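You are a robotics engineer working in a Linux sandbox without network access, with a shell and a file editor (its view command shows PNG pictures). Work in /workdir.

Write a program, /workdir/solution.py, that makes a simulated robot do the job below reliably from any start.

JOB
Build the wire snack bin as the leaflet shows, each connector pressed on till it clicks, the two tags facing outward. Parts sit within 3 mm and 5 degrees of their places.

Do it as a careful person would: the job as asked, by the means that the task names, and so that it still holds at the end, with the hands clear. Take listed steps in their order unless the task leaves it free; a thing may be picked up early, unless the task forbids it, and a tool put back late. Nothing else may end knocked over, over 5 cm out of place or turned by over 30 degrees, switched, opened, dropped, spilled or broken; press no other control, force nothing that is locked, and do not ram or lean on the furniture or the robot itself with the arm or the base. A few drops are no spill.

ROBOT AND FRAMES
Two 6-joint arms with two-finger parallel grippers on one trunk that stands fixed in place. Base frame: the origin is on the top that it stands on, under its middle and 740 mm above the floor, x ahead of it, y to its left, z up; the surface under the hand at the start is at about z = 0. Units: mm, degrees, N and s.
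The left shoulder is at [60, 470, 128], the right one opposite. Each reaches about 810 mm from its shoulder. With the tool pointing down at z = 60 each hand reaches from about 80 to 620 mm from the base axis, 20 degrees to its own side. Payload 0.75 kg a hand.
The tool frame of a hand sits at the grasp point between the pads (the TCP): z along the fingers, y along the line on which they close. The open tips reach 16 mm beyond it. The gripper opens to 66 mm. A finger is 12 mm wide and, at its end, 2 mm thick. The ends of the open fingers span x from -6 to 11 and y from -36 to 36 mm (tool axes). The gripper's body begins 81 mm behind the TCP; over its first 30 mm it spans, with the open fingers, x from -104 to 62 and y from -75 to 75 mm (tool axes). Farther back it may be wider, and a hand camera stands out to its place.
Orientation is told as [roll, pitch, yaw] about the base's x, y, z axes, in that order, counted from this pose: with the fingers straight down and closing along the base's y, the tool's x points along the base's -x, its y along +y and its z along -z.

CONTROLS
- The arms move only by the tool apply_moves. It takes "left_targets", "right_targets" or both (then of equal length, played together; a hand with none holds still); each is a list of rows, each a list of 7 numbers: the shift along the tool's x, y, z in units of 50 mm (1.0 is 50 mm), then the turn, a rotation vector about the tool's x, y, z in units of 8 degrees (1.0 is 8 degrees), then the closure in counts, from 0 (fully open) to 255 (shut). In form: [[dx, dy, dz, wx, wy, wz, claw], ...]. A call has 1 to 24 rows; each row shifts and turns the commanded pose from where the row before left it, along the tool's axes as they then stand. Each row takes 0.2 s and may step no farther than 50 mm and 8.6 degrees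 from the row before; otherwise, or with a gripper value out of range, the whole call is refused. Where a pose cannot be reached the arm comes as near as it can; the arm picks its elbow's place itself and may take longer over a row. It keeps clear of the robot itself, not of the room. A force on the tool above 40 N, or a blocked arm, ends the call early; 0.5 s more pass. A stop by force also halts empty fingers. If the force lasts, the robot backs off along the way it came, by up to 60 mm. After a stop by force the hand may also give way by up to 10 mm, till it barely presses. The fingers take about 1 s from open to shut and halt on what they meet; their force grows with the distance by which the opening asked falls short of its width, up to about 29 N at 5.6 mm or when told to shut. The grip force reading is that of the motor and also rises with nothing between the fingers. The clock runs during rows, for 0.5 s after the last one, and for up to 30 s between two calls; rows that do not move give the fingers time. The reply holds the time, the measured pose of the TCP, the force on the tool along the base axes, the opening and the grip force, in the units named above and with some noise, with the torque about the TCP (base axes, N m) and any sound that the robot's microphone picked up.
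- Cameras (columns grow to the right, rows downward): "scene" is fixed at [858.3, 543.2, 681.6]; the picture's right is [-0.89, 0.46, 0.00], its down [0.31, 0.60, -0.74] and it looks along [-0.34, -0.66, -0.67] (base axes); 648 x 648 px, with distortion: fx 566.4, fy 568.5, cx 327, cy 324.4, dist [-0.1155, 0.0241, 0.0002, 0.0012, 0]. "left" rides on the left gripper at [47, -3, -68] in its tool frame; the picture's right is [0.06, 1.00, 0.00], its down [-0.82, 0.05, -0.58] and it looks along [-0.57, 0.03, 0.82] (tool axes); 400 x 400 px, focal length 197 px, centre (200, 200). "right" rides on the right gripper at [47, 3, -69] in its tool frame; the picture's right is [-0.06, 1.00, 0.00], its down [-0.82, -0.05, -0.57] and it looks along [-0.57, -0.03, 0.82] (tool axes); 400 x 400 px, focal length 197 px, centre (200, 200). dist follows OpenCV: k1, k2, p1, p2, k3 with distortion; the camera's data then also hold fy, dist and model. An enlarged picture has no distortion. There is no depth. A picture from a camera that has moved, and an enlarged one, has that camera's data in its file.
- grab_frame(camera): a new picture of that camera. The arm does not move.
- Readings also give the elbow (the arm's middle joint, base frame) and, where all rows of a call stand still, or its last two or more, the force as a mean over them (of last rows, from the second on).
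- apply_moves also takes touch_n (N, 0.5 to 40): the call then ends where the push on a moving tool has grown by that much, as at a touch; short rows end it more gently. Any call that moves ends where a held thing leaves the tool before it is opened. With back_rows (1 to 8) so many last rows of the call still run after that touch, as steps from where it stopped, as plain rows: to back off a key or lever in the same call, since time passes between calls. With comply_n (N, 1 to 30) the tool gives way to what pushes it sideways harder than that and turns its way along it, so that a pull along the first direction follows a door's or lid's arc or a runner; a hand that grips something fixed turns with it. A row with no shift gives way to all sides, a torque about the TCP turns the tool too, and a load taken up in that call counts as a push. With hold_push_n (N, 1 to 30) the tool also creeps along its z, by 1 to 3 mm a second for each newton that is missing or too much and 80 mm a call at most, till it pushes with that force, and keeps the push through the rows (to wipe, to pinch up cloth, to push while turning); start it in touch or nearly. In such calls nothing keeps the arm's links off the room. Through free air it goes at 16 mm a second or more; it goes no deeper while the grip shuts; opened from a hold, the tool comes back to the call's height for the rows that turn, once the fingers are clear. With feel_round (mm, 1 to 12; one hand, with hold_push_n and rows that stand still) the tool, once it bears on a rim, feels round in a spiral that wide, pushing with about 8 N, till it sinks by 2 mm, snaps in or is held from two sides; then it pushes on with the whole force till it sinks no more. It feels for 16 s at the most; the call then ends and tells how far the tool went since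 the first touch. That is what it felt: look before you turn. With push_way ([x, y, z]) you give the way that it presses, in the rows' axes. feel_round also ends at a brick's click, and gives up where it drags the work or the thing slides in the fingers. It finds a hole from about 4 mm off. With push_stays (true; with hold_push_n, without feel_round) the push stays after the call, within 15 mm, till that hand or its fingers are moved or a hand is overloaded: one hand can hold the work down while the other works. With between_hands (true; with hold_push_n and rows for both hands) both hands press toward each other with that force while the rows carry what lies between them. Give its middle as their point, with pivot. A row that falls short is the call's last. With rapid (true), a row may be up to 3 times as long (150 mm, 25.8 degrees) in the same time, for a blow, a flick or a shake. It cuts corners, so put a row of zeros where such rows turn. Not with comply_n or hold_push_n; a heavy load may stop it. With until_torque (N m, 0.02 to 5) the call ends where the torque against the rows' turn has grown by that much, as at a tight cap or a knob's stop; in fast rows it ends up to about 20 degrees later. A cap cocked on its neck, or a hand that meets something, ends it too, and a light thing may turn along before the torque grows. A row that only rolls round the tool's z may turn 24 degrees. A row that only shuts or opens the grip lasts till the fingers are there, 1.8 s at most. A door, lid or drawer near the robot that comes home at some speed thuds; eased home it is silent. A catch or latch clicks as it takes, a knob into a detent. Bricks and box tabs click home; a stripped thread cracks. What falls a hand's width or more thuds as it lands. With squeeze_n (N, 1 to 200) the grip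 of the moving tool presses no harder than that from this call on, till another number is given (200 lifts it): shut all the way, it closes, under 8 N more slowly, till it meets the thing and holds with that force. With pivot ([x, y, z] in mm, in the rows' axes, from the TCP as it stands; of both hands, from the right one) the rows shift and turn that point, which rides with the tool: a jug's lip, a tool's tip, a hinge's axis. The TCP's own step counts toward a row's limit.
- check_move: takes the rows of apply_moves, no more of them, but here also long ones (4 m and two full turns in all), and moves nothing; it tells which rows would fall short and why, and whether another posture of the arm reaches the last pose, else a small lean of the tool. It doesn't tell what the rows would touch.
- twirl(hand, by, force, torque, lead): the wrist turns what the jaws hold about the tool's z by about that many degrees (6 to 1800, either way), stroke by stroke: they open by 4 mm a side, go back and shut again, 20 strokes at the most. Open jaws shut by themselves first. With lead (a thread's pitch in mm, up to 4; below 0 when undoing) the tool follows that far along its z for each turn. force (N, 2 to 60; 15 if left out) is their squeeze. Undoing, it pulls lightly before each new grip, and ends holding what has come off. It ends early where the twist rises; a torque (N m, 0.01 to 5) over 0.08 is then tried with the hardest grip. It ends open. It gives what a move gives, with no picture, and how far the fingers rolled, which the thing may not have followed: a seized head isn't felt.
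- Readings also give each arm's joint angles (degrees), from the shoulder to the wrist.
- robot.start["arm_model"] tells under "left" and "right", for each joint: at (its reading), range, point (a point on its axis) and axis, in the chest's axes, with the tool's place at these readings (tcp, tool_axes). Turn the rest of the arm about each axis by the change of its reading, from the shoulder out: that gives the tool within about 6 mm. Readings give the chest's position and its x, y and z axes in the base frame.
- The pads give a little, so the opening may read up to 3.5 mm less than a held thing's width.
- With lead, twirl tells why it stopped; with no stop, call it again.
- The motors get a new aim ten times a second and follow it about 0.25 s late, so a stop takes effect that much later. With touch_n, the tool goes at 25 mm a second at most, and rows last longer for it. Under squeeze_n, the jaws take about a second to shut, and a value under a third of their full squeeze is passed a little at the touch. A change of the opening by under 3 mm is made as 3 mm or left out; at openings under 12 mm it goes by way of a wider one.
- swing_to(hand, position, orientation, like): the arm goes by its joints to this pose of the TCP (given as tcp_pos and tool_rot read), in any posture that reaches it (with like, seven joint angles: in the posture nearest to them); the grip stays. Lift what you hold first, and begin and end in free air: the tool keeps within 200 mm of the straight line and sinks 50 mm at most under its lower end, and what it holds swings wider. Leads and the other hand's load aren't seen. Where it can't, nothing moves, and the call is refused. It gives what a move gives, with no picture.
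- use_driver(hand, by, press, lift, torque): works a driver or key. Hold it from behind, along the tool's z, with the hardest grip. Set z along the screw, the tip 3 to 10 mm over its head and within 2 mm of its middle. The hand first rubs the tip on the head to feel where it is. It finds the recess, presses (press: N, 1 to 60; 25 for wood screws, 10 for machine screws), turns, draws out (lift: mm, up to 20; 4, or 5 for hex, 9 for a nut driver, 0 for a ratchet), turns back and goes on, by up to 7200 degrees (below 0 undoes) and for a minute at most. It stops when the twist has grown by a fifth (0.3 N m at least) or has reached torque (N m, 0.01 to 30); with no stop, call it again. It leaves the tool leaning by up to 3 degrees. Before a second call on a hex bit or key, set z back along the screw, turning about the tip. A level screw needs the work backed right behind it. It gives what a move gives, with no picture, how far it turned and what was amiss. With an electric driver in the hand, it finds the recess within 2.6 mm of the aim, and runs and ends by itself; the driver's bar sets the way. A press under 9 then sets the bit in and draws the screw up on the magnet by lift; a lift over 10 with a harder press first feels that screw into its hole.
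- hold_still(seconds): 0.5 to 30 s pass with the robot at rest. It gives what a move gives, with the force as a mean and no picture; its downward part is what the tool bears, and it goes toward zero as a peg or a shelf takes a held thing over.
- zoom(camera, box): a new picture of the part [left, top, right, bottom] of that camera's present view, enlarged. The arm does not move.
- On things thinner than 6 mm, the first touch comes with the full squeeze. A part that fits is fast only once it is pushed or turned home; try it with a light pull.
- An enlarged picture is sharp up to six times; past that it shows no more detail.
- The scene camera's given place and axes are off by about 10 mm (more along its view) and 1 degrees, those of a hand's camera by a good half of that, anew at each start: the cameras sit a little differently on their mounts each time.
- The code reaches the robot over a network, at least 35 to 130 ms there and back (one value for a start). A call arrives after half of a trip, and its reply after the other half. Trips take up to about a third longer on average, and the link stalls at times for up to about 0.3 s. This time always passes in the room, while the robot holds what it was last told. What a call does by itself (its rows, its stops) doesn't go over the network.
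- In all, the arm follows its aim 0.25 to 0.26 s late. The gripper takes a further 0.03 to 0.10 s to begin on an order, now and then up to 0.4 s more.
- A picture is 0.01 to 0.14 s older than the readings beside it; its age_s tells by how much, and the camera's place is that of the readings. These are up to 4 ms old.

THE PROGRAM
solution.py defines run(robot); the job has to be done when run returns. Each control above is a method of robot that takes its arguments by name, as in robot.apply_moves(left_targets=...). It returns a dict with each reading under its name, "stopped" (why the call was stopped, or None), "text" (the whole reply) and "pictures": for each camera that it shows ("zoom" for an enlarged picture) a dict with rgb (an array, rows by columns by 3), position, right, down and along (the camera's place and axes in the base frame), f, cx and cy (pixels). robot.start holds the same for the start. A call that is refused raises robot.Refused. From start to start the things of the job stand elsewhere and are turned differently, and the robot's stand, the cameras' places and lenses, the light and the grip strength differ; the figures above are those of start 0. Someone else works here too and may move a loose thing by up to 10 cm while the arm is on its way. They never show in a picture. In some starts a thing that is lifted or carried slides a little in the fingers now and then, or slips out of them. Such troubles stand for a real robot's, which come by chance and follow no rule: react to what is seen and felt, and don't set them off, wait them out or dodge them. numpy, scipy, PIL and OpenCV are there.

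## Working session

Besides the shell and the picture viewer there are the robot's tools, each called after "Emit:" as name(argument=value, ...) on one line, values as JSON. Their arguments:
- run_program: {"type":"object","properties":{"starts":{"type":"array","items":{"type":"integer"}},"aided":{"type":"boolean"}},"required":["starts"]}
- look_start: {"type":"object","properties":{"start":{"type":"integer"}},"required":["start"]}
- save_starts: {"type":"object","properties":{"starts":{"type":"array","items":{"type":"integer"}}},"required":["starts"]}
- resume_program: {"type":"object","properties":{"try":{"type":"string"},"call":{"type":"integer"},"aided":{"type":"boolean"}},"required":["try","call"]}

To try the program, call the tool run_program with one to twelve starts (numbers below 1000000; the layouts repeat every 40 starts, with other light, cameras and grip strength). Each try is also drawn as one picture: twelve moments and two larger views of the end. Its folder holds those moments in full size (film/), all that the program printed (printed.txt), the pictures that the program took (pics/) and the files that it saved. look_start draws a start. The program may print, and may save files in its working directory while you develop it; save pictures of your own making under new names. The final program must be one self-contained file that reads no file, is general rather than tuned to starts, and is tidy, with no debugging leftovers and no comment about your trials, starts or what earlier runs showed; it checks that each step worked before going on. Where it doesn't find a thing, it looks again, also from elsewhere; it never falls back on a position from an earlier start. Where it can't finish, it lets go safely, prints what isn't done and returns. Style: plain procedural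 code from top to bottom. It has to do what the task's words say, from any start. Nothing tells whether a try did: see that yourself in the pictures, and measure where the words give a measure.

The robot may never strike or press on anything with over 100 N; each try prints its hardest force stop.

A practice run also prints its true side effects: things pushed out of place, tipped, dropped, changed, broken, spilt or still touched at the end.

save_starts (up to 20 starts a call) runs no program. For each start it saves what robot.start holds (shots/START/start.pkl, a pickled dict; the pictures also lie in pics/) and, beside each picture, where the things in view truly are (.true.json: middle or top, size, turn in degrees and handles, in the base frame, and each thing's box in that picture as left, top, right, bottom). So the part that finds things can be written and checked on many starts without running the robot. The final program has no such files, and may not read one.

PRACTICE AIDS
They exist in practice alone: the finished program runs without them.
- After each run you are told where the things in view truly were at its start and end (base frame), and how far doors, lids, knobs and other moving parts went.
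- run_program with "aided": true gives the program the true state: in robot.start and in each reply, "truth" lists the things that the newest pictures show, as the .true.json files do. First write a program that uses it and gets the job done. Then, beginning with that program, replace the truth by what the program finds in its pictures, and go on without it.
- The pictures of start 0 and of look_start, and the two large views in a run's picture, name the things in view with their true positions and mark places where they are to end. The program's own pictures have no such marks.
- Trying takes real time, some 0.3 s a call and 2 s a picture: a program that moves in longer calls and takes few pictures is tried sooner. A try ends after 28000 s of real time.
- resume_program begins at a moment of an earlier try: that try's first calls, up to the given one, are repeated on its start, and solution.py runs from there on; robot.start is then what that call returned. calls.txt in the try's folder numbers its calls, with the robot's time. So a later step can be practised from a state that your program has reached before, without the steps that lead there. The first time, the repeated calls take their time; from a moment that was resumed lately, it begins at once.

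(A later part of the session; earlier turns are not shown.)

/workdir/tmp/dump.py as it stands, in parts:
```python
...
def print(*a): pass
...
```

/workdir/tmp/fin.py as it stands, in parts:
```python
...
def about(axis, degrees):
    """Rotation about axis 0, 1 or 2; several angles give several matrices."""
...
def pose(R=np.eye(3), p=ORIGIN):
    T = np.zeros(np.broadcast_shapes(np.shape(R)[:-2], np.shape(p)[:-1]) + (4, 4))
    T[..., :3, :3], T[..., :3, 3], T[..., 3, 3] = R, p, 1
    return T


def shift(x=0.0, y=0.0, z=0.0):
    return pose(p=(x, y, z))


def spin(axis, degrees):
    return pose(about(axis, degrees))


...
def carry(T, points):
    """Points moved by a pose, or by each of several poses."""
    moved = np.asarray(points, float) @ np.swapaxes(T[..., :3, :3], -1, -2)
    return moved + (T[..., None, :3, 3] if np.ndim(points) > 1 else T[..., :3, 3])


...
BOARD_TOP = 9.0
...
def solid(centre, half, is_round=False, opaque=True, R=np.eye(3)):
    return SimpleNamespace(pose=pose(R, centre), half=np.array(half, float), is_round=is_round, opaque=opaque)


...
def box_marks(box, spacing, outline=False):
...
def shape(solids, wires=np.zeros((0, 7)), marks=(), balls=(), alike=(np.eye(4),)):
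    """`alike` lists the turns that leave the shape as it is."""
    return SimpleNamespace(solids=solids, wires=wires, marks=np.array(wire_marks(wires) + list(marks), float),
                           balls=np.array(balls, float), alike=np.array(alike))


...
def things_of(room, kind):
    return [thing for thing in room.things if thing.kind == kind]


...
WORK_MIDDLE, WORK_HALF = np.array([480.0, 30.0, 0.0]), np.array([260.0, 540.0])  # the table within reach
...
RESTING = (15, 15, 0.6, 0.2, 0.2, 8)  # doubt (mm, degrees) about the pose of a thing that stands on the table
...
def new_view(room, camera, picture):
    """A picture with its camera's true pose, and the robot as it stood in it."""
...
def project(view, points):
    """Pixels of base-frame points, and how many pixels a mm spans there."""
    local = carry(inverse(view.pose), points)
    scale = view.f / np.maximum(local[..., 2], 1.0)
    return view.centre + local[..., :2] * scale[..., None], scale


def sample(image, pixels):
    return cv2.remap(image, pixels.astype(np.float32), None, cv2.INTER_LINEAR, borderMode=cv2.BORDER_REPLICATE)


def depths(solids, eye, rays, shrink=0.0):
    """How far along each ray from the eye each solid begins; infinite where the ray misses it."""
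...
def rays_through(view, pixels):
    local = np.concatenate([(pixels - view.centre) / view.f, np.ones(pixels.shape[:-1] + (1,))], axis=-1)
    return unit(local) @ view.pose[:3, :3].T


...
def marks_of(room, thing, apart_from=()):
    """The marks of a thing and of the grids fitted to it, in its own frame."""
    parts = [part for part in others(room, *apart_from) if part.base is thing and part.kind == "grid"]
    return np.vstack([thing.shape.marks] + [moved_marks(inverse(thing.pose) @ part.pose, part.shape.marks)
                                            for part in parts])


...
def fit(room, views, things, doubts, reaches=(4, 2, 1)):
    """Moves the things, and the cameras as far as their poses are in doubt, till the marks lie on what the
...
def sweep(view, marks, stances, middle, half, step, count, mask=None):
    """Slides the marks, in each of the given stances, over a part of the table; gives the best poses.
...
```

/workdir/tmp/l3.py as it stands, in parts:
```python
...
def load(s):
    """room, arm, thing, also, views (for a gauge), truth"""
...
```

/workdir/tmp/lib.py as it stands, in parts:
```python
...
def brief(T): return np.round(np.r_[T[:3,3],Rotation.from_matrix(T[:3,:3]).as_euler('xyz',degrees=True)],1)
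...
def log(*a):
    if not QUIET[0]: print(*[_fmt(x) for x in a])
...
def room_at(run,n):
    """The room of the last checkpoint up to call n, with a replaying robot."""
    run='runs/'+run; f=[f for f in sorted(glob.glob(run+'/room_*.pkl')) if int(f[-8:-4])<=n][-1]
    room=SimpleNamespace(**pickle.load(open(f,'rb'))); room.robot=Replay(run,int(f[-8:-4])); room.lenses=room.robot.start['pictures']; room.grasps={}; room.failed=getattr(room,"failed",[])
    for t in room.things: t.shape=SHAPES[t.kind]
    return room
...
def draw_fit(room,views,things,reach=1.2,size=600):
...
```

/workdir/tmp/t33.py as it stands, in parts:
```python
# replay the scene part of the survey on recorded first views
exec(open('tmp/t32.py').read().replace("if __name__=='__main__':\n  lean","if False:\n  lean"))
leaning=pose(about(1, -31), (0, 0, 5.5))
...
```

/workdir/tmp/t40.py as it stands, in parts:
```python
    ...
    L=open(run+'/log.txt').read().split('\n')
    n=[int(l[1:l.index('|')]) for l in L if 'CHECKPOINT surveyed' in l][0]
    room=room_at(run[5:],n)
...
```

View /workdir/tmp/a.png

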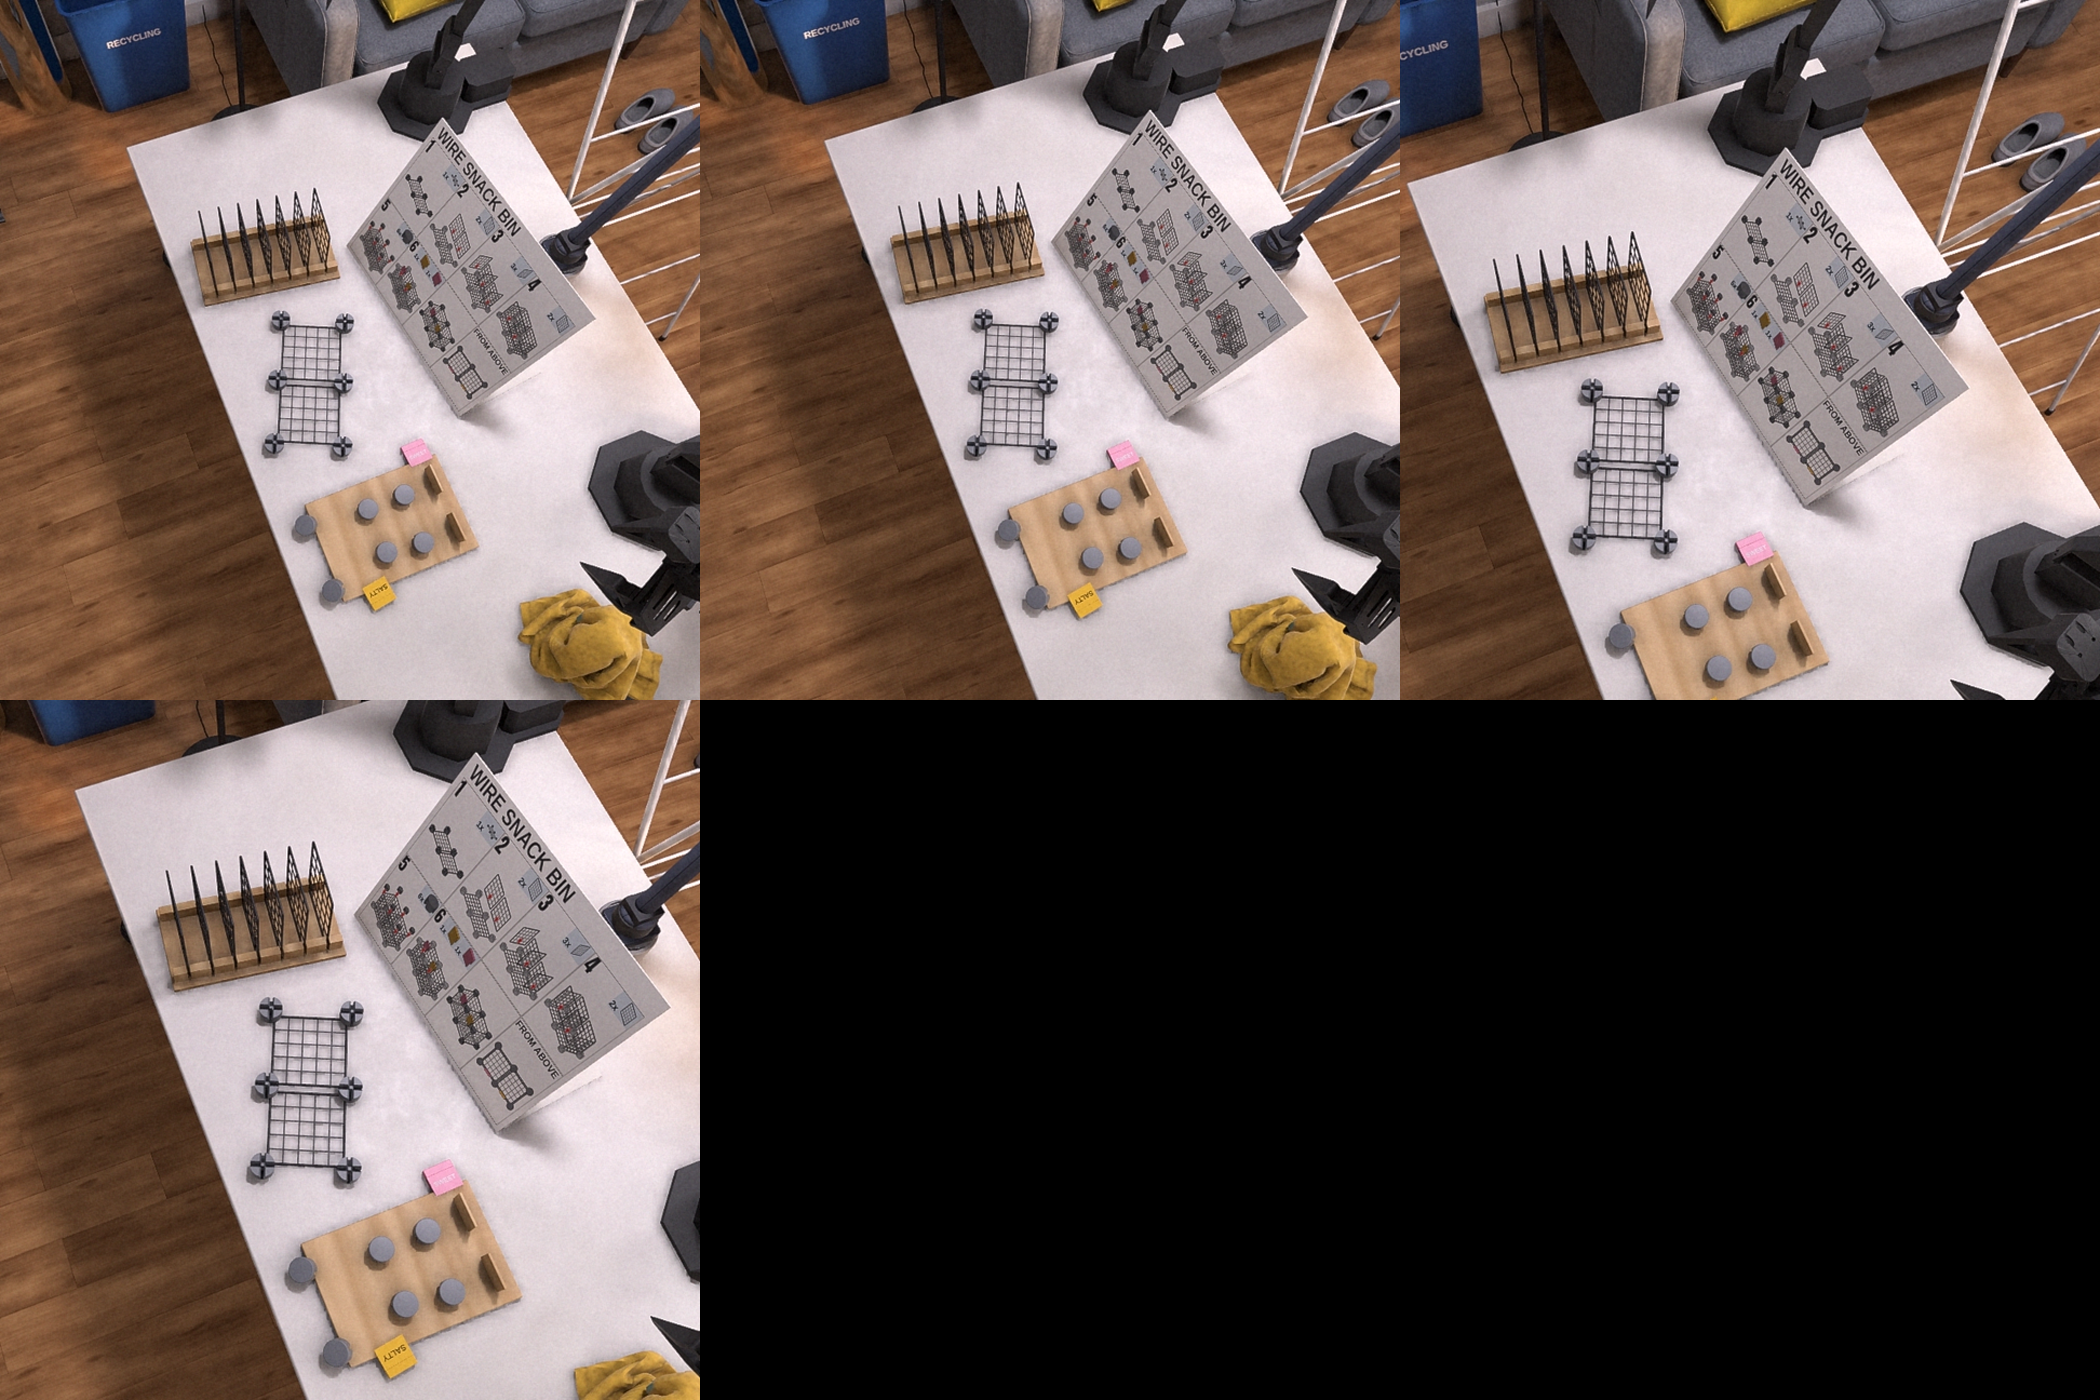

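```bash
cd /workdir && cat > tmp/d1.py <<'E'
exec(open('tmp/lib.py').read())
room=room_at('040_start60',12)
R=room.robot; R.at=11
view=new_view(room,'scene',R.zoom()['pictures']['zoom'])
board=things_of(room,'board')[0]
marks=marks_of(room,board); print(len(marks))
stances=[spin(2,t) for t in np.arange(0,360,2)]
for T in sweep(view,marks,stances,WORK_MIDDLE,WORK_HALF-100,2.5,24):
    board.pose=T; print(brief(T), fit(room,[view],[board],[RESTING],(5,3,1.5)))
E
python3 -u tmp/d1.py
```

```text
184
[ 545.  -237.5    0.     0.     0.   172. ] [(43, np.float64(0.6046511627906976))]
[ 540. -265.    0.    0.    0.  172.] [(28, np.float64(0.32142857142857145))]
[622.5 -72.5   0.    0.    0.  180. ] [(93, np.float64(0.3333333333333333))]
[517.5 367.5   0.    0.    0.    2. ] [(94, np.float64(0.2978723404255319))]
[622.5 137.5   0.    0.    0.  180. ] [(75, np.float64(0.22666666666666666))]
[ 620.  -252.5    0.     0.     0.   178. ] [(83, np.float64(0.2891566265060241))]
[622.5 182.5   0.    0.    0.  180. ] [(78, np.float64(0.3076923076923077))]
[622.5  62.5   0.    0.    0.  180. ] [(79, np.float64(0.27848101265822783))]
[622.5 107.5   0.    0.    0.  180. ] [(75, np.float64(0.25333333333333335))]
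[622.5  20.    0.    0.    0.  180. ] [(81, np.float64(0.2716049382716049))]
[622.5  40.    0.    0.    0.  180. ] [(79, np.float64(0.26582278481012656))]
[622.5  82.5   0.    0.    0.  180. ] [(75, np.float64(0.24))]
[ 620. -225.    0.    0.    0.  178.] [(93, np.float64(0.24731182795698925))]
[ 622.5 -195.     0.     0.     0.   180. ] [(90, np.float64(0.3111111111111111))]
[622.5 -17.5   0.    0.    0.  180. ] [(90, np.float64(0.2777777777777778))]
[622.5 -40.    0.    0.    0.  180. ] [(94, np.float64(0.2765957446808511))]
[622.5 157.5   0.    0.    0.  180. ] [(75, np.float64(0.2))]
[ 622.5 -150.     0.     0.     0.   180. ] [(94, np.float64(0.2765957446808511))]
[ 622.5 -175.     0.     0.     0.   180. ] [(92, np.float64(0.30434782608695654))]
[ 620. -280.    0.    0.    0.  178.] [(85, np.float64(0.23529411764705882))]
[ 510.  -232.5    0.     0.     0.   172. ] [(39, np.float64(0.41025641025641024))]
[ 472.5 -227.5    0.     0.     0.   170. ] [(46, np.float64(0.3695652173913043))]
[622.5 -92.5   0.    0.    0.  180. ] [(89, np.float64(0.33707865168539325))]
[622.5 232.5   0.    0.    0.  180. ] [(79, np.float64(0.22784810126582278))]
```

```bash
cd /workdir && cat > tmp/d1.py <<'E'
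exec(open('tmp/lib.py').read())
room=room_at('040_start60',12)
R=room.robot; R.at=11
view=new_view(room,'scene',R.zoom()['pictures']['zoom'])
board=things_of(room,'board')[0]
board.pose=pose(about(2,2),(517.5,367.5,0))
print(fit(room,[view],[board],[RESTING],(5,3,1.5)),brief(board.pose),brief(view.pose),brief(view.taken_at))
im=draw_fit(room,[view],[board],1.5,1944)[0]
cv2.imwrite('tmp/a.png',im[1200:1944,500:1600])
E
python3 -u tmp/d1.py; grep -m3 -i "truth\|true" runs/040_start60/log.txt | cut -c1-400; ls runs/040_start60 | head; grep -h "search board" runs/0*/log.txt | awk '{print $5, $6, $7,$8}' | sort -k3 -n | head -8
```

```text
[(94, np.float64(0.30851063829787234))] [517.6 367.    0.    0.   -0.    1.5] [ 756.2  394.4 1057.4 -164.    -0.5  158.5] [ 756.2  394.4 1057.4 -164.    -0.5  158.5]
[710|1726|140]   inspected connector True [560.1, 403.3, 17.8, 1.2, 0.1, -104.1] ['off', [5.1, 3.3, -1.2], 'yaw', -104.09, 165.0, 'tilt', 1.24, 0]
[791|1920|144]   inspected connector True [493.9, 409.9, 18.1, 0.3, -1.1, -54.0] ['off', [4.9, 1.9, -0.9], 'yaw', -53.95, 35.0, 'tilt', 1.15, 0]
[863|2070|146]   inspected connector True [490.3, 322.3, 18.3, -1.0, -0.9, 9.5] ['off', [5.3, 2.3, -0.7], 'yaw', 9.52, -170.0, 'tilt', 1.36, 0]
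calls.txt
film
film.png
log.pkl
log.txt
pics
printed.txt
room_0012.pkl
room_0109.pkl
room_0220.pkl
[[22, 0.48, [471.5, 316.6,
[[23, 0.47, [531.6, 209.3,
[[24, 0.48, [531.6, 210.0,
[[24, 0.49, [479.8, 406.0,
[[24, 0.51, [475.2, 311.4,
[[27, 0.49, [533.4, 209.1,
[[27, 0.5, [456.2, 316.5,
[[28, 0.49, [473.4, 311.4,
```

View /workdir/tmp/a.png

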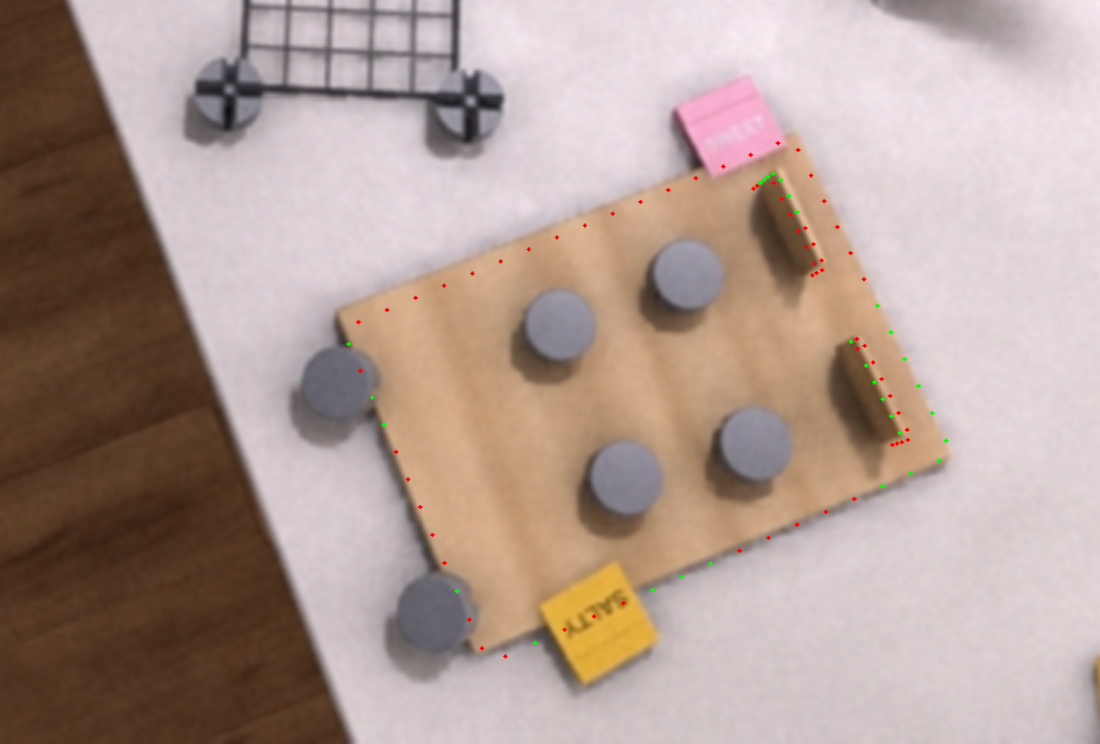

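```bash
cd /workdir && cat > tmp/d2.py <<'E'
exec(open('tmp/lib.py').read())
import collections
for run in sorted(glob.glob('runs/04*'))+sorted(glob.glob('runs/039*')):
    if not os.path.exists(run+'/log.pkl'): continue
    L=pickle.load(open(run+'/log.pkl','rb'))
    t=L[0][2].get('truth')
    if t is None: continue
    items=t if isinstance(t,list) else t.values()
    if run.endswith('60'): print(t)
    break
print(sorted(os.listdir('shots')))
E
python3 -u tmp/d2.py | cut -c1-3000
```

```text
['0', '1', '10', '11', '12', '13', '14', '15', '16', '17', '18', '19', '2', '3', '4', '5', '6', '7', '8', '9']
```

```bash
cd /workdir && cat shots/0/pics/*scene.true.json | python3 -c "
import json,sys
t=json.load(sys.stdin)
for x in (t if isinstance(t,list) else t.get('things',t)): print(str(x)[:260])
" | head -30; cat exp/devlog.py | head -80; ls runs
```

```text
{'name': 'wire bin floor', 'centre': [519.0, -90.0, 10.0], 'size': [286.0, 161.0, 20.0], 'yaw': -112.0, 'tilt': 0, 'foot_top_z': [0.0, 20.0], 'box': [274, 265, 381, 390]}
{'name': 'wire grid', 'centre': [632.0, -361.0, 67.0], 'size': [116.0, 4.0, 116.0], 'yaw': 88.0, 'tilt': 0, 'foot_top_z': [9.0, 125.0], 'box': [193, 195, 220, 274]}
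{'name': 'wire grid', 'centre': [595.0, -360.0, 67.0], 'size': [116.0, 4.0, 116.0], 'yaw': 88.0, 'tilt': 0, 'foot_top_z': [9.0, 125.0], 'box': [211, 191, 238, 268]}
{'name': 'wire grid', 'centre': [558.0, -358.0, 67.0], 'size': [116.0, 4.0, 116.0], 'yaw': 88.0, 'tilt': 0, 'foot_top_z': [9.0, 125.0], 'box': [229, 186, 256, 264]}
{'name': 'wire grid', 'centre': [521.0, -357.0, 67.0], 'size': [116.0, 4.0, 116.0], 'yaw': 88.0, 'tilt': 0, 'foot_top_z': [9.0, 125.0], 'box': [247, 183, 273, 259]}
{'name': 'wire grid', 'centre': [484.0, -355.0, 67.0], 'size': [116.0, 4.0, 116.0], 'yaw': 88.0, 'tilt': 0, 'foot_top_z': [9.0, 125.0], 'box': [265, 178, 290, 253]}
{'name': 'wire grid', 'centre': [447.0, -354.0, 67.0], 'size': [116.0, 4.0, 116.0], 'yaw': 88.0, 'tilt': 0, 'foot_top_z': [9.0, 125.0], 'box': [281, 175, 307, 249]}
{'name': 'wire grid', 'centre': [410.0, -352.0, 67.0], 'size': [116.0, 4.0, 116.0], 'yaw': 88.0, 'tilt': 0, 'foot_top_z': [9.0, 125.0], 'box': [298, 171, 324, 244]}
{'name': 'sweet tag', 'centre': [425.0, 255.0, 36.0], 'size': [44.0, 11.0, 42.0], 'yaw': 90.0, 'tilt': 0, 'foot_top_z': [15.0, 57.0], 'box': [480, 415, 513, 458]}
{'name': 'salty tag', 'centre': [444.0, 123.0, 14.0], 'size': [44.0, 11.0, 42.0], 'yaw': 73.0, 'tilt': 90, 'foot_top_z': [9.0, 20.0], 'box': [412, 374, 447, 401]}
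{'name': 'slotted connector', 'centre': [678.0, 118.0, 10.0], 'size': [36.0, 36.0, 20.0], 'yaw': 148.0, 'tilt': 0, 'foot_top_z': [0.0, 20.0], 'box': [278, 431, 304, 460]}
{'name': 'slotted connector', 'centre': [666.0, 268.0, 16.0], 'size': [36.0, 36.0, 20.0], 'yaw': -68.0, 'tilt': 20, 'foot_top_z': [-2.0, 33.0], 'box': [335, 511, 366, 544]}
{'name': 'slotted connector', 'centre': [594.0, 137.0, 19.0], 'size': [36.0, 36.0, 20.0], 'yaw': 58.0, 'tilt': 0, 'foot_top_z': [9.0, 29.0], 'box': [337, 415, 362, 444]}
{'name': 'slotted connector', 'centre': [563.0, 269.0, 19.0], 'size': [36.0, 36.0, 20.0], 'yaw': -129.0, 'tilt': 0, 'foot_top_z': [9.0, 29.0], 'box': [405, 477, 434, 509]}
{'name': 'slotted connector', 'centre': [537.0, 150.0, 19.0], 'size': [36.0, 36.0, 20.0], 'yaw': -177.0, 'tilt': 0, 'foot_top_z': [9.0, 29.0], 'box': [375, 407, 401, 435]}
{'name': 'slotted connector', 'centre': [469.0, 224.0, 19.0], 'size': [36.0, 36.0, 20.0], 'yaw': -132.0, 'tilt': 0, 'foot_top_z': [9.0, 29.0], 'box': [442, 426, 470, 454]}

# ---- development logging
import pickle, time as _time, os as _os, traceback as _tb, base64 as _b64
LOG = []
_logf = open('log.txt', 'w')
_t0 = _time.time()
def _fmt(x):
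    if isinstance(x, np.ndarray): return np.round(x, 1).tolist() if x.dtype.kind == 'f' else x.tolist()
    if isinstance(x, (float, np.floating)): return round(float(x), 2)
    if isinstance(x, (list, tuple)): return [_fmt(y) for y in x]
    return x
def log(*a):
    print(f'[{len(LOG)-1}|{_time.time()-_t0:.0f}|{_time.process_time():.0f}]', *[_fmt(x) for x in a], file=_logf, flush=True)
def brief(T):
    return np.round(np.r_[T[:3, 3], Rotation.from_matrix(T[:3, :3]).as_euler('xyz', degrees=True)], 1)
class Logged:
    def __init__(self, robot):
        self.r = robot; self.start = robot.start; self.Refused = robot.Refused
        LOG.append(('start', {}, self.strip(robot.start)))
    def strip(self, r):
        d = {k: v for k, v in r.items() if k not in ('pictures', 'text')}
        d['text'] = ''
        d['pictures'] = {c: {k: v for k, v in p.items() if k != 'rgb'} for c, p in r.get('pictures', {}).items()}
        return d
    def __getattr__(self, name):
        f = getattr(self.r, name)
        def call(**k):
            try: r = f(**k)
            except self.Refused as e:
                log('REFUSED', name, str(e)); raise
            LOG.append((name, k, self.strip(r)))
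            if name not in ('zoom', 'grab_frame'):
                x = [l for l in r['text'].split('\n') if l and not l.startswith(('time', 'left_', 'right_', 'chest', 'hardest press', 'left joints allow', 'right joints allow'))]
                if x: log('  TEXT', name, x)
            return r
        return call
def save_log():
    pickle.dump(LOG, open('log.pkl', 'wb'))
def checkpoint(room, name=''):
    """Saves the room, so that a try can be resumed from here."""
    d = {k: v for k, v in vars(room).items() if k not in ('robot', 'lenses', 'grasps')}
    shapes = [t.shape for t in room.things]
    for t in room.things: t.shape = None
    pickle.dump(d, open(f'room_{len(LOG)-1:04d}.pkl', 'wb'))
    for t, s in zip(room.things, shapes): t.shape = s
    log('CHECKPOINT', name)
def true_of(thing):
    """The truth nearest to a thing, from the newest picture (aided runs only)."""
    for l in LOG[::-1]:
        if l[2].get('truth') and l[2]['pictures']:
            ts = [t for t in l[2]['truth'] if thing.kind in t['name']]
            if not ts: return None
            t = min(ts, key=lambda t: np.linalg.norm(t['centre'] - thing.pose[:3, 3]))
            return ['off', thing.pose[:3, 3] - t['centre'], 'yaw', bearing(thing.pose[:3, 0]), t['yaw'], 'tilt', np.degrees(np.arccos(min(1, thing.pose[2, 2]))), t['tilt']]
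def restored(robot):
    import zlib
    room = SimpleNamespace(**pickle.loads(zlib.decompress(_b64.b64decode(SAVED))))
    room.robot, room.grasps = Logged(robot), {}; room.failed = getattr(room, "failed", [])
    for t in room.things: t.shape = SHAPES[t.kind]
    room.lenses = {c: room.robot.grab_frame(camera=c)['pictures'][c] for c in ('scene', 'left', 'right')}
    LOG[0][2]['pictures'] = {c: {k: v for k, v in p.items() if k != 'rgb'} for c, p in room.lenses.items()}
    checkpoint(room, 'calibrated (restored)')
    return room
031_start123
031_start81
031_start82
031_start83
031_start84
031_start86
031_start87
031_start89
031_start91
031_start92
031_start93
031_start94
032_start120
032_start121
032_start122
032_start86
032_start87
032_start92
032_start94
032_start95
032_start96
032_start97
032_start98
032_start99
035_start99
036_start124
036_start125
036_start126
036_start127
036_start128
036_start129
036_start130
036_start131
036_start132
036_start133
036_start97
036_start99
037_start133
038_start131
039_start134
039_start135
039_start20
039_start21
039_start22
039_start23
039_start24
039_start25
039_start26
039_start27
039_start28
039_start29
040_start136
040_start137
040_start60
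040_start61
040_start62
040_start63
040_start64
040_start65
040_start66
040_start67
040_start68
040_start69
```

```bash
cd /workdir && cat > tmp/d2.py <<'E'
exec(open('tmp/lib.py').read())
def first_views():
    for run in sorted(glob.glob('runs/0*')):
        name=run[5:]
        txt=open(run+'/log.txt').read().split('\n')
        k=[l for l in txt if 'CHECKPOINT surveyed' in l]
        if not k: continue
        n=int(k[0][1:k[0].index('|')])
        room=room_at(name,n); R=room.robot; R.at=n-1
        if R.L[n][0]!='zoom' or R.L[n][1]['camera']!='scene': print(name,'not scene'); continue
        yield name,room,new_view(room,'scene',R.zoom()['pictures']['zoom'])
if __name__=='__main__':
  for name,room,view in first_views():
    b=things_of(room,'board')[0]
    if name=='040_start60': b.pose=pose(about(2,2),(517.5,367.5,0))
    x,y=np.meshgrid(np.arange(-160,160.1,1.0),np.arange(-120,120.1,1.0),indexing='ij')
    P=carry(b.pose,np.stack([x,y,0*x+9],-1).reshape(-1,3)).reshape(*x.shape,3)
    rel=sample(view.rgb,project(view,P)[0])/view.white
    lr=np.log(rel+0.03); rb=lr[...,0]-lr[...,2]; rg=lr[...,0]-lr[...,1]
    inner=(np.abs(x)<115)&(np.abs(y)<78); outer=(np.abs(x)>140)|(np.abs(y)>100)
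    m=(rb>0.5*np.median(rb[inner]))
    edges=[np.median([y[0][np.flatnonzero(r)[k]] for r in m[70:250] if r.any()]) for k in (0,-1)]+[np.median([x[:,0][np.flatnonzero(r)[k]] for r in m.T[50:190] if r.any()]) for k in (0,-1)]
    print(name,brief(b.pose)[[0,1,5]],'rb in',np.percentile(rb[inner],[25,50,75]).round(2).tolist(),'rg',np.median(rg[inner]).round(2),'out',np.percentile(rb[outer],[50,90]).round(2).tolist(),edges[1]-edges[0],edges[3]-edges[2])
E
python3 -u tmp/d2.py | sed 's/0000[0-9]*//g; s/9999[0-9]*//g'
```

```text
031_start123 [528.7 372.5  -1.4] rb in [0.41, 0.44, 0.48] rg 0.16 out [0.03, 0.04] 179.0 261.0
031_start81 [467.3 313.   -0.5] rb in [0.4, 0.43, 0.46] rg 0.16 out [0.01, 0.02] 179.0 260.0
031_start82 [481.1 316.2  -0.1] rb in [0.41, 0.44, 0.49] rg 0.17 out [0.0, 0.01] 179.0 259.0
031_start83 [522.8 349.1  -1. ] rb in [0.41, 0.44, 0.48] rg 0.17 out [0.02, 0.03] 179.0 260.0
031_start84 [469.4 413.7   0.3] rb in [0.39, 0.43, 0.47] rg 0.16 out [0.01, 0.03] 180.0 259.0
031_start86 [497.4 283.2   4. ] rb in [0.33, 0.4, 0.43] rg 0.15 out [0.01, 0.08] 187.0 258.0
031_start87 [481.9 308.1  -1.3] rb in [0.34, 0.37, 0.4] rg 0.15 out [0.0, 0.01] 181.0 259.0
031_start89 [469.4 310.5  -0.4] rb in [0.43, 0.46, 0.5] rg 0.18 out [0.03, 0.05] 179.0 259.0
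031_start91 [460.9 319.4   0.8] rb in [0.42, 0.45, 0.49] rg 0.16 out [0.02, 0.03] 181.0 260.0
031_start92 [486.8 419.4  -0.5] rb in [0.42, 0.45, 0.5] rg 0.17 out [0.02, 0.03] 180.0 259.0
031_start93 [456.2 316.5  -1.7] rb in [0.32, 0.36, 0.39] rg 0.14 out [-0.0, 0.03] 184.0 261.0
031_start94 [536.4 219.7   1.2] rb in [0.4, 0.43, 0.47] rg 0.16 out [0.01, 0.03] 181.0 260.0
032_start120 [521.7 198.7   1.2] rb in [0.41, 0.44, 0.49] rg 0.16 out [0.01, 0.02] 180.0 260.0
032_start121 [476.5 322.4  -0.4] rb in [0.42, 0.46, 0.5] rg 0.16 out [0.0, 0.01] 180.0 259.0
032_start122 [469.  315.5  -0.9] rb in [0.4, 0.44, 0.49] rg 0.17 out [0.0, 0.02] 180.0 259.0
032_start86 [493.2 280.5   4.3] rb in [0.33, 0.4, 0.43] rg 0.15 out [0.01, 0.07] 186.0 258.0
032_start87 [481.9 308.3  -1.4] rb in [0.34, 0.37, 0.4] rg 0.15 out [-0.0, 0.01] 181.0 260.0
032_start92 [487.  420.   -0.4] rb in [0.42, 0.45, 0.5] rg 0.17 out [0.02, 0.03] 180.0 259.0
032_start94 [536.3 219.8   1.1] rb in [0.4, 0.43, 0.47] rg 0.16 out [0.01, 0.03] 180.0 260.0
032_start95 [486.3 346.8  -0.4] rb in [0.4, 0.44, 0.49] rg 0.16 out [0.02, 0.04] 183.0 261.0
032_start96 [531.1 363.5  -0.2] rb in [0.42, 0.46, 0.5] rg 0.16 out [0.02, 0.03] 180.0 261.0
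032_start97 [522.5 358.3   1.5] rb in [0.38, 0.42, 0.47] rg 0.16 out [0.01, 0.02] 180.0 261.0
032_start98 [481.1 314.    0.6] rb in [0.38, 0.43, 0.48] rg 0.16 out [0.01, 0.02] 179.0 261.0
032_start99 [ 685.4 -507.8  178.8] rb in [-0.65, 0.01, 0.04] rg 0.01 out [0.1, 0.8] 237.0 320.0
036_start124 [470.5 407.7  -0.1] rb in [0.4, 0.43, 0.47] rg 0.16 out [0.0, 0.01] 179.0 260.0
036_start125 [526.7 368.6   2.5] rb in [0.39, 0.43, 0.48] rg 0.16 out [-0.0, 0.02] 180.0 260.0
036_start126 [456.8 295.2   3.9] rb in [0.4, 0.43, 0.47] rg 0.15 out [0.0, 0.02] 178.0 259.0
036_start127 [473.2 309.5  -0.6] rb in [0.4, 0.43, 0.47] rg 0.16 out [0.01, 0.02] 180.0 260.0
036_start128 [516.9 348.5  -2.2] rb in [0.34, 0.37, 0.4] rg 0.15 out [0.01, 0.3] 206.5 262.0
036_start129 [477.8 305.4   0.1] rb in [0.42, 0.46, 0.5] rg 0.17 out [0.01, 0.02] 181.0 261.0
036_start130 [534.  366.9   1.3] rb in [0.41, 0.45, 0.49] rg 0.17 out [0.02, 0.03] 183.0 260.0
036_start131 [473.8 305.    0.9] rb in [0.42, 0.45, 0.49] rg 0.16 out [0.02, 0.02] 180.0 260.0
036_start132 [478.1 406.7   1.1] rb in [0.4, 0.43, 0.47] rg 0.16 out [0.01, 0.03] 180.5 260.0
036_start133 [477.2 320.4   1.3] rb in [0.42, 0.46, 0.5] rg 0.17 out [0.01, 0.03] 181.0 261.0
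036_start97 [522.6 358.1   1.5] rb in [0.38, 0.42, 0.47] rg 0.16 out [0.01, 0.02] 180.0 261.0
036_start99 [470.8 311.3  -2.2] rb in [0.36, 0.39, 0.43] rg 0.16 out [-0.0, 0.04] 184.0 253.0
039_start134 [521.  198.8   2. ] rb in [0.39, 0.43, 0.47] rg 0.16 out [0.0, 0.03] 181.0 260.0
039_start135 [486.9 361.1  -0.2] rb in [0.39, 0.43, 0.47] rg 0.16 out [0.01, 0.02] 180.0 260.0
039_start20 [520.2 358.2  -0.2] rb in [0.4, 0.43, 0.46] rg 0.16 out [0.02, 0.1] 180.0 261.0
039_start21 [456.9 293.1   1.5] rb in [0.41, 0.45, 0.49] rg 0.16 out [0.01, 0.02] 180.0 260.0
039_start22 [521.5 357.5   1.1] rb in [0.41, 0.44, 0.49] rg 0.17 out [0.02, 0.03] 180.0 261.0
039_start23 [507.6 349.6  -1. ] rb in [0.4, 0.43, 0.47] rg 0.16 out [0.02, 0.04] 179.0 260.0
039_start24 [471.6 303.    0.8] rb in [0.4, 0.44, 0.48] rg 0.16 out [0.0, 0.02] 178.0 259.0
039_start25 [475.6 412.9   2.2] rb in [0.36, 0.39, 0.44] rg 0.15 out [-0.0, 0.01] 179.5 260.0
039_start26 [499.9 290.6   1.2] rb in [0.39, 0.43, 0.47] rg 0.17 out [0.02, 0.03] 178.0 260.0
039_start27 [517.2 370.2   0.5] rb in [0.42, 0.46, 0.5] rg 0.17 out [0.02, 0.03] 181.0 260.0
039_start28 [484.1 292.6   0.6] rb in [0.4, 0.44, 0.49] rg 0.17 out [0.01, 0.03] 179.0 260.0
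039_start29 [525.2 359.1   0.7] rb in [0.38, 0.42, 0.46] rg 0.15 out [-0.01, 0.01] 180.0 261.0
040_start136 [520.9 356.6   0.2] rb in [0.42, 0.45, 0.5] rg 0.17 out [0.02, 0.03] 180.0 260.0
040_start137 [529.  358.3   1.5] rb in [0.34, 0.39, 0.44] rg 0.15 out [-0.02, 0.01] 180.0 259.0
040_start60 [517.5 367.5   2. ] rb in [0.36, 0.39, 0.42] rg 0.15 out [0.0, 0.04] 182.0 261.0
040_start61 [470.5 299.7  -0. ] rb in [0.4, 0.44, 0.48] rg 0.16 out [0.01, 0.02] 180.0 260.0
040_start62 [509.9 363.4  -1.2] rb in [0.42, 0.45, 0.49] rg 0.18 out [0.03, 0.04] 180.0 261.0
040_start63 [527.7 364.2   1.1] rb in [0.4, 0.43, 0.47] rg 0.16 out [0.01, 0.03] 179.0 260.0
040_start64 [471.  303.2   1.2] rb in [0.42, 0.46, 0.5] rg 0.16 out [0.01, 0.03] 179.0 257.0
040_start65 [466.9 387.7   3.2] rb in [0.41, 0.46, 0.51] rg 0.17 out [0.02, 0.03] 179.0 260.0
040_start66 [488.  318.8   0. ] rb in [0.37, 0.42, 0.46] rg 0.15 out [-0.01, 0.02] 180.0 260.0
040_start67 [521.6 355.9  -0. ] rb in [0.43, 0.47, 0.52] rg 0.17 out [0.01, 0.03] 183.0 262.0
040_start68 [461.9 319.8  -0.4] rb in [0.39, 0.42, 0.46] rg 0.16 out [0.01, 0.03] 179.0 259.0
040_start69 [543.2 362.2  -0.2] rb in [0.41, 0.45, 0.49] rg 0.17 out [0.02, 0.03] 180.0 261.0
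```

```bash
cd /workdir && cat > tmp/d3.py <<'E'
exec(open('tmp/d2.py').read().split("if __name__")[0])
from scipy.optimize import minimize
QUIET[0]=True
out={}
for name,room,view in first_views():
    if name=='032_start99': continue
    b=things_of(room,'board')[0]
    if name=='040_start60': b.pose=pose(about(2,2),(517.5,367.5,0))
    lr=np.log(view.rgb/view.white+0.03); wood=np.clip((lr[...,0]-lr[...,2])/0.4,0,1).astype(np.float32)
    px,sc=project(view,b.pose[:3,3]); n=int(190*sc)
    pixels=px+np.stack(np.meshgrid(*[np.linspace(-n,n,200)]*2),-1); w=sample(wood,pixels).ravel(); rays=rays_through(view,pixels.reshape(-1,2))
    def cost(p,T0=b.pose):
        T=shift(p[0],p[1])@T0@spin(2,p[2]); s=[np.array([T@shift(z=4.5)]),np.array([[128.5,89,4.5]]),np.array([False])]
        return -(np.isfinite(depths(s,view.pose[:3,3],rays)[0])*(w-0.5)).sum()
    r=minimize(cost,np.zeros(3),method='Powell',options=dict(xtol=0.05,ftol=1e-5),bounds=[(-12,12),(-12,12),(-4,4)])
    ref=shift(r.x[0],r.x[1])@b.pose@spin(2,r.x[2]); out[name]=ref
    print(name,r.x.round(1))
pickle.dump(out,open('tmp/board_ref.pkl','wb'))
E
python3 -u tmp/d3.py | paste - - - | column -t
```

```text
bash: column: command not found
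```

```bash
cd /workdir && python3 -u tmp/d3.py | paste - - - 
```

```text
031_start123 [1.9 0.1 0. ]	031_start81 [1.2 1.4 0.2]	031_start82 [ 0.8  1.1 -0.5]
031_start83 [1.9 1.4 0.7]	031_start84 [-0.9  1.8 -0. ]	031_start86 [-7.5 -0.6 -0. ]
031_start87 [2.1 1.9 0.7]	031_start89 [0.3 1.5 0.5]	031_start91 [ 1.1 -0.   0.2]
031_start92 [1.  0.8 0.5]	031_start93 [1.6 2.8 0.9]	031_start94 [ 1.8 -0.8 -0.8]
032_start120 [1.3 1.7 0.5]	032_start121 [ 1.1  1.9 -0.2]	032_start122 [ 0.6  1.1 -0.3]
032_start86 [-5.9 -1.4  0.8]	032_start87 [2.1 1.5 1. ]	032_start92 [1.1 0.8 0.1]
032_start94 [ 1.8 -1.1 -0.6]	032_start95 [ 0.2 -0.2  0.5]	032_start96 [ 1.6  1.5 -0.5]
032_start97 [-0.3 -0.3 -0.7]	032_start98 [ 0.9  1.  -0.8]	036_start124 [-0.1  1.7 -0.1]
036_start125 [ 0.6  1.6 -0.1]	036_start126 [-0.1  1.2 -0.4]	036_start127 [2.3 3.3 0.9]
036_start128 [ 2.8  3.9 -0.5]	036_start129 [ 0.3  1.8 -0. ]	036_start130 [-1.3  1.2 -0.6]
036_start131 [ 1.6 -0.9  0. ]	036_start132 [ 2.3 -0.9 -0.5]	036_start133 [ 1.1  0.6 -1.3]
036_start97 [ 0.  -0.  -0.8]	036_start99 [0.4 3.1 0. ]	039_start134 [ 2.6 -0.9 -0.7]
039_start135 [0.6 2.  0.1]	039_start20 [-0.3  2.3  0.3]	039_start21 [1.  1.1 0.1]
039_start22 [ 2.  -1.1 -0.5]	039_start23 [1.  2.4 0.1]	039_start24 [-0.5 -0.1 -0.9]
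039_start25 [ 2.   0.5 -0.1]	039_start26 [ 1.3 -0.8 -0.6]	039_start27 [ 2.   1.  -0.7]
039_start28 [-0.   1.2 -0.5]	039_start29 [ 1.1  1.3 -0.2]	040_start136 [ 0.9  1.4 -0.3]
040_start137 [-0.5 -0.1 -0.8]	040_start60 [ 0.1 -3.7 -2.1]	040_start61 [ 0.4  1.3 -0.2]
040_start62 [ 2.2 -0.   0.4]	040_start63 [ 0.6 -0.1 -0.5]	040_start64 [-0.5 -0.2 -0.9]
040_start65 [ 1.   1.1 -0.1]	040_start66 [ 0.5  1.3 -0.5]	040_start67 [ 2.2  0.9 -0.1]
040_start68 [0.2 4.  0. ]	040_start69 [0.5 2.2 0.2]	
```

```bash
cd /workdir && cat > tmp/d4.py <<'E'
exec(open('tmp/d2.py').read().split("if __name__")[0])
QUIET[0]=True
ref=pickle.load(open('tmp/board_ref.pkl','rb'))
data=[(n,r,v) for n,r,v in first_views() if n in ref][::3]
def mk(hx,hy,fx=-98,fy=45,fh=26.5,top=46,ft=2,fins_on=True):
    board = solid((0, 0, BOARD_TOP / 2), (hx, hy, BOARD_TOP / 2))
    fins = [solid((fx, y, (9+top)/2), (ft, fh, (top-9)/2)) for y in (-fy, fy)]
    fin_marks = [mark for fin in fins for mark in box_marks(fin, 9) if mark[2] > BOARD_TOP + 1]
    return shape([board] + fins, marks=box_marks(board, 16, True) + (fin_marks if fins_on else []))
def ev(S):
    out=[]
    for n,room,view in data:
        b=things_of(room,'board')[0]; b.shape=S; b.pose=ref[n]; view.pose=view.taken_at
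        out.append(fit(room,[view],[b],[RESTING],(3,1.5))[0])
    return np.mean(out,0)
for hx in (127,128,129,130,131):
    print(hx,[round(float(ev(mk(hx,hy,fins_on=False))[1]),2) for hy in (87.5,88.5,89.25,90,91)])
E
python3 -u tmp/d4.py
```

```text
127 [0.53, 0.57, 0.66, 0.66, 0.58]
128 [0.59, 0.66, 0.76, 0.78, 0.7]
129 [0.56, 0.65, 0.72, 0.76, 0.69]
130 [0.49, 0.58, 0.68, 0.71, 0.61]
131 [0.52, 0.57, 0.66, 0.69, 0.61]
```

```bash
cd /workdir && cat > tmp/d5.py <<'E'
exec(open('tmp/d4.py').read().split("for hx in")[0])
p=dict(hx=128.5,hy=89.75,fx=-98,fy=45,fh=26.5,top=46,ft=2)
for rnd in range(2):
  for k,ds in (('fx',(-3,-2,-1,0,1,2)),('top',(-2,-1,0,1,2)),('fy',(-1,0,1)),('fh',(-1.5,-.75,0,.75,1.5)),('ft',(-.5,0,.5,1)),('hx',(-.5,0,.5,1,1.5)),('hy',(-.5,0,.5))):
    r=[ev(mk(**{**p,k:p[k]+d}))[1] for d in ds]
    p[k]+=ds[int(np.argmax(r))]; print(k,p[k],[round(float(x),3) for x in r])
print(p)
E
python3 -u tmp/d5.py; grep -n "board" src/*.py | grep -v "^src/b_parts" | cut -c1-170
```

```text
fx -100 [0.634, 0.688, 0.665, 0.598, 0.569, 0.607]
top 46 [0.684, 0.686, 0.688, 0.666, 0.631]
fy 45 [0.659, 0.688, 0.632]
fh 25.75 [0.687, 0.711, 0.688, 0.619, 0.572]
ft 2.5 [0.672, 0.711, 0.713, 0.69]
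hx 128.5 [0.713, 0.713, 0.691, 0.628, 0.616]
hy 89.75 [0.692, 0.713, 0.709]
fx -100 [0.551, 0.603, 0.673, 0.713, 0.69, 0.619]
top 45 [0.713, 0.723, 0.713, 0.691, 0.661]
fy 45 [0.689, 0.723, 0.68]
fh 25.75 [0.661, 0.702, 0.723, 0.701, 0.643]
ft 2.5 [0.703, 0.723, 0.697, 0.663]
hx 128.5 [0.722, 0.723, 0.692, 0.631, 0.616]
hy 89.75 [0.704, 0.723, 0.713]
{'hx': 128.5, 'hy': 89.75, 'fx': -100, 'fy': 45, 'fh': 25.75, 'top': 45, 'ft': 2.5}
src/f_find.py:4:BIG = ("floor", "rack", "board", "leaflet")
src/f_find.py:57:    """The thing's pose after the first of the shifts that leaves it sunk neither into the table nor into a board."""
src/f_find.py:59:    supports = solids_of(things_of(room, "board") + things_of(room, "rack") + [room.floor])
src/f_find.py:106:        known = solids_of(others(room, *things_of(room, "board"), *things_of(room, "rack"), *things_of(room, "tag")))
src/f_find.py:271:    board = things_of(room, "board")[0]
src/f_find.py:272:    hooks = HOOKS[length(carry(board.pose, HOOKS[:, :3, 3]) - spot_at(views[0], pixel, 40)) < 30]
src/f_find.py:274:        match_views(room, views, board)
src/f_find.py:277:    starts, scores = [(board.pose @ hook, IN_RACK) for hook in hooks], tag_scores(room, views, tag, poses)
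src/g_survey.py:30:    """Finds the floor, the rack of grids, the leaflet and the board."""
src/g_survey.py:46:    find_big(room, add_thing(room, "board"), np.arange(0, 360, 2), WORK_MIDDLE, WORK_HALF - 100, 0.2)
src/g_survey.py:111:    """Looks for the parts that are not known: where one was lost, round the board, then all over."""
src/g_survey.py:112:    middles = room.lost_at + [things_of(room, "board")[0].pose[:3, 3]] + [WORK_MIDDLE + y * EY for y in (0, -380, 380)]
src/h_plan.py:244:    in the very middle, then the seats that are farthest from the board."""
src/h_plan.py:245:    board = things_of(room, "board")[0].pose[:3, 3]
src/h_plan.py:247:                                                -length(carry(T, seat.place[:3, 3]) - board)))
src/j_main.py:98:    find_again(room, things_of(room, "board")[0], 0.2)
```

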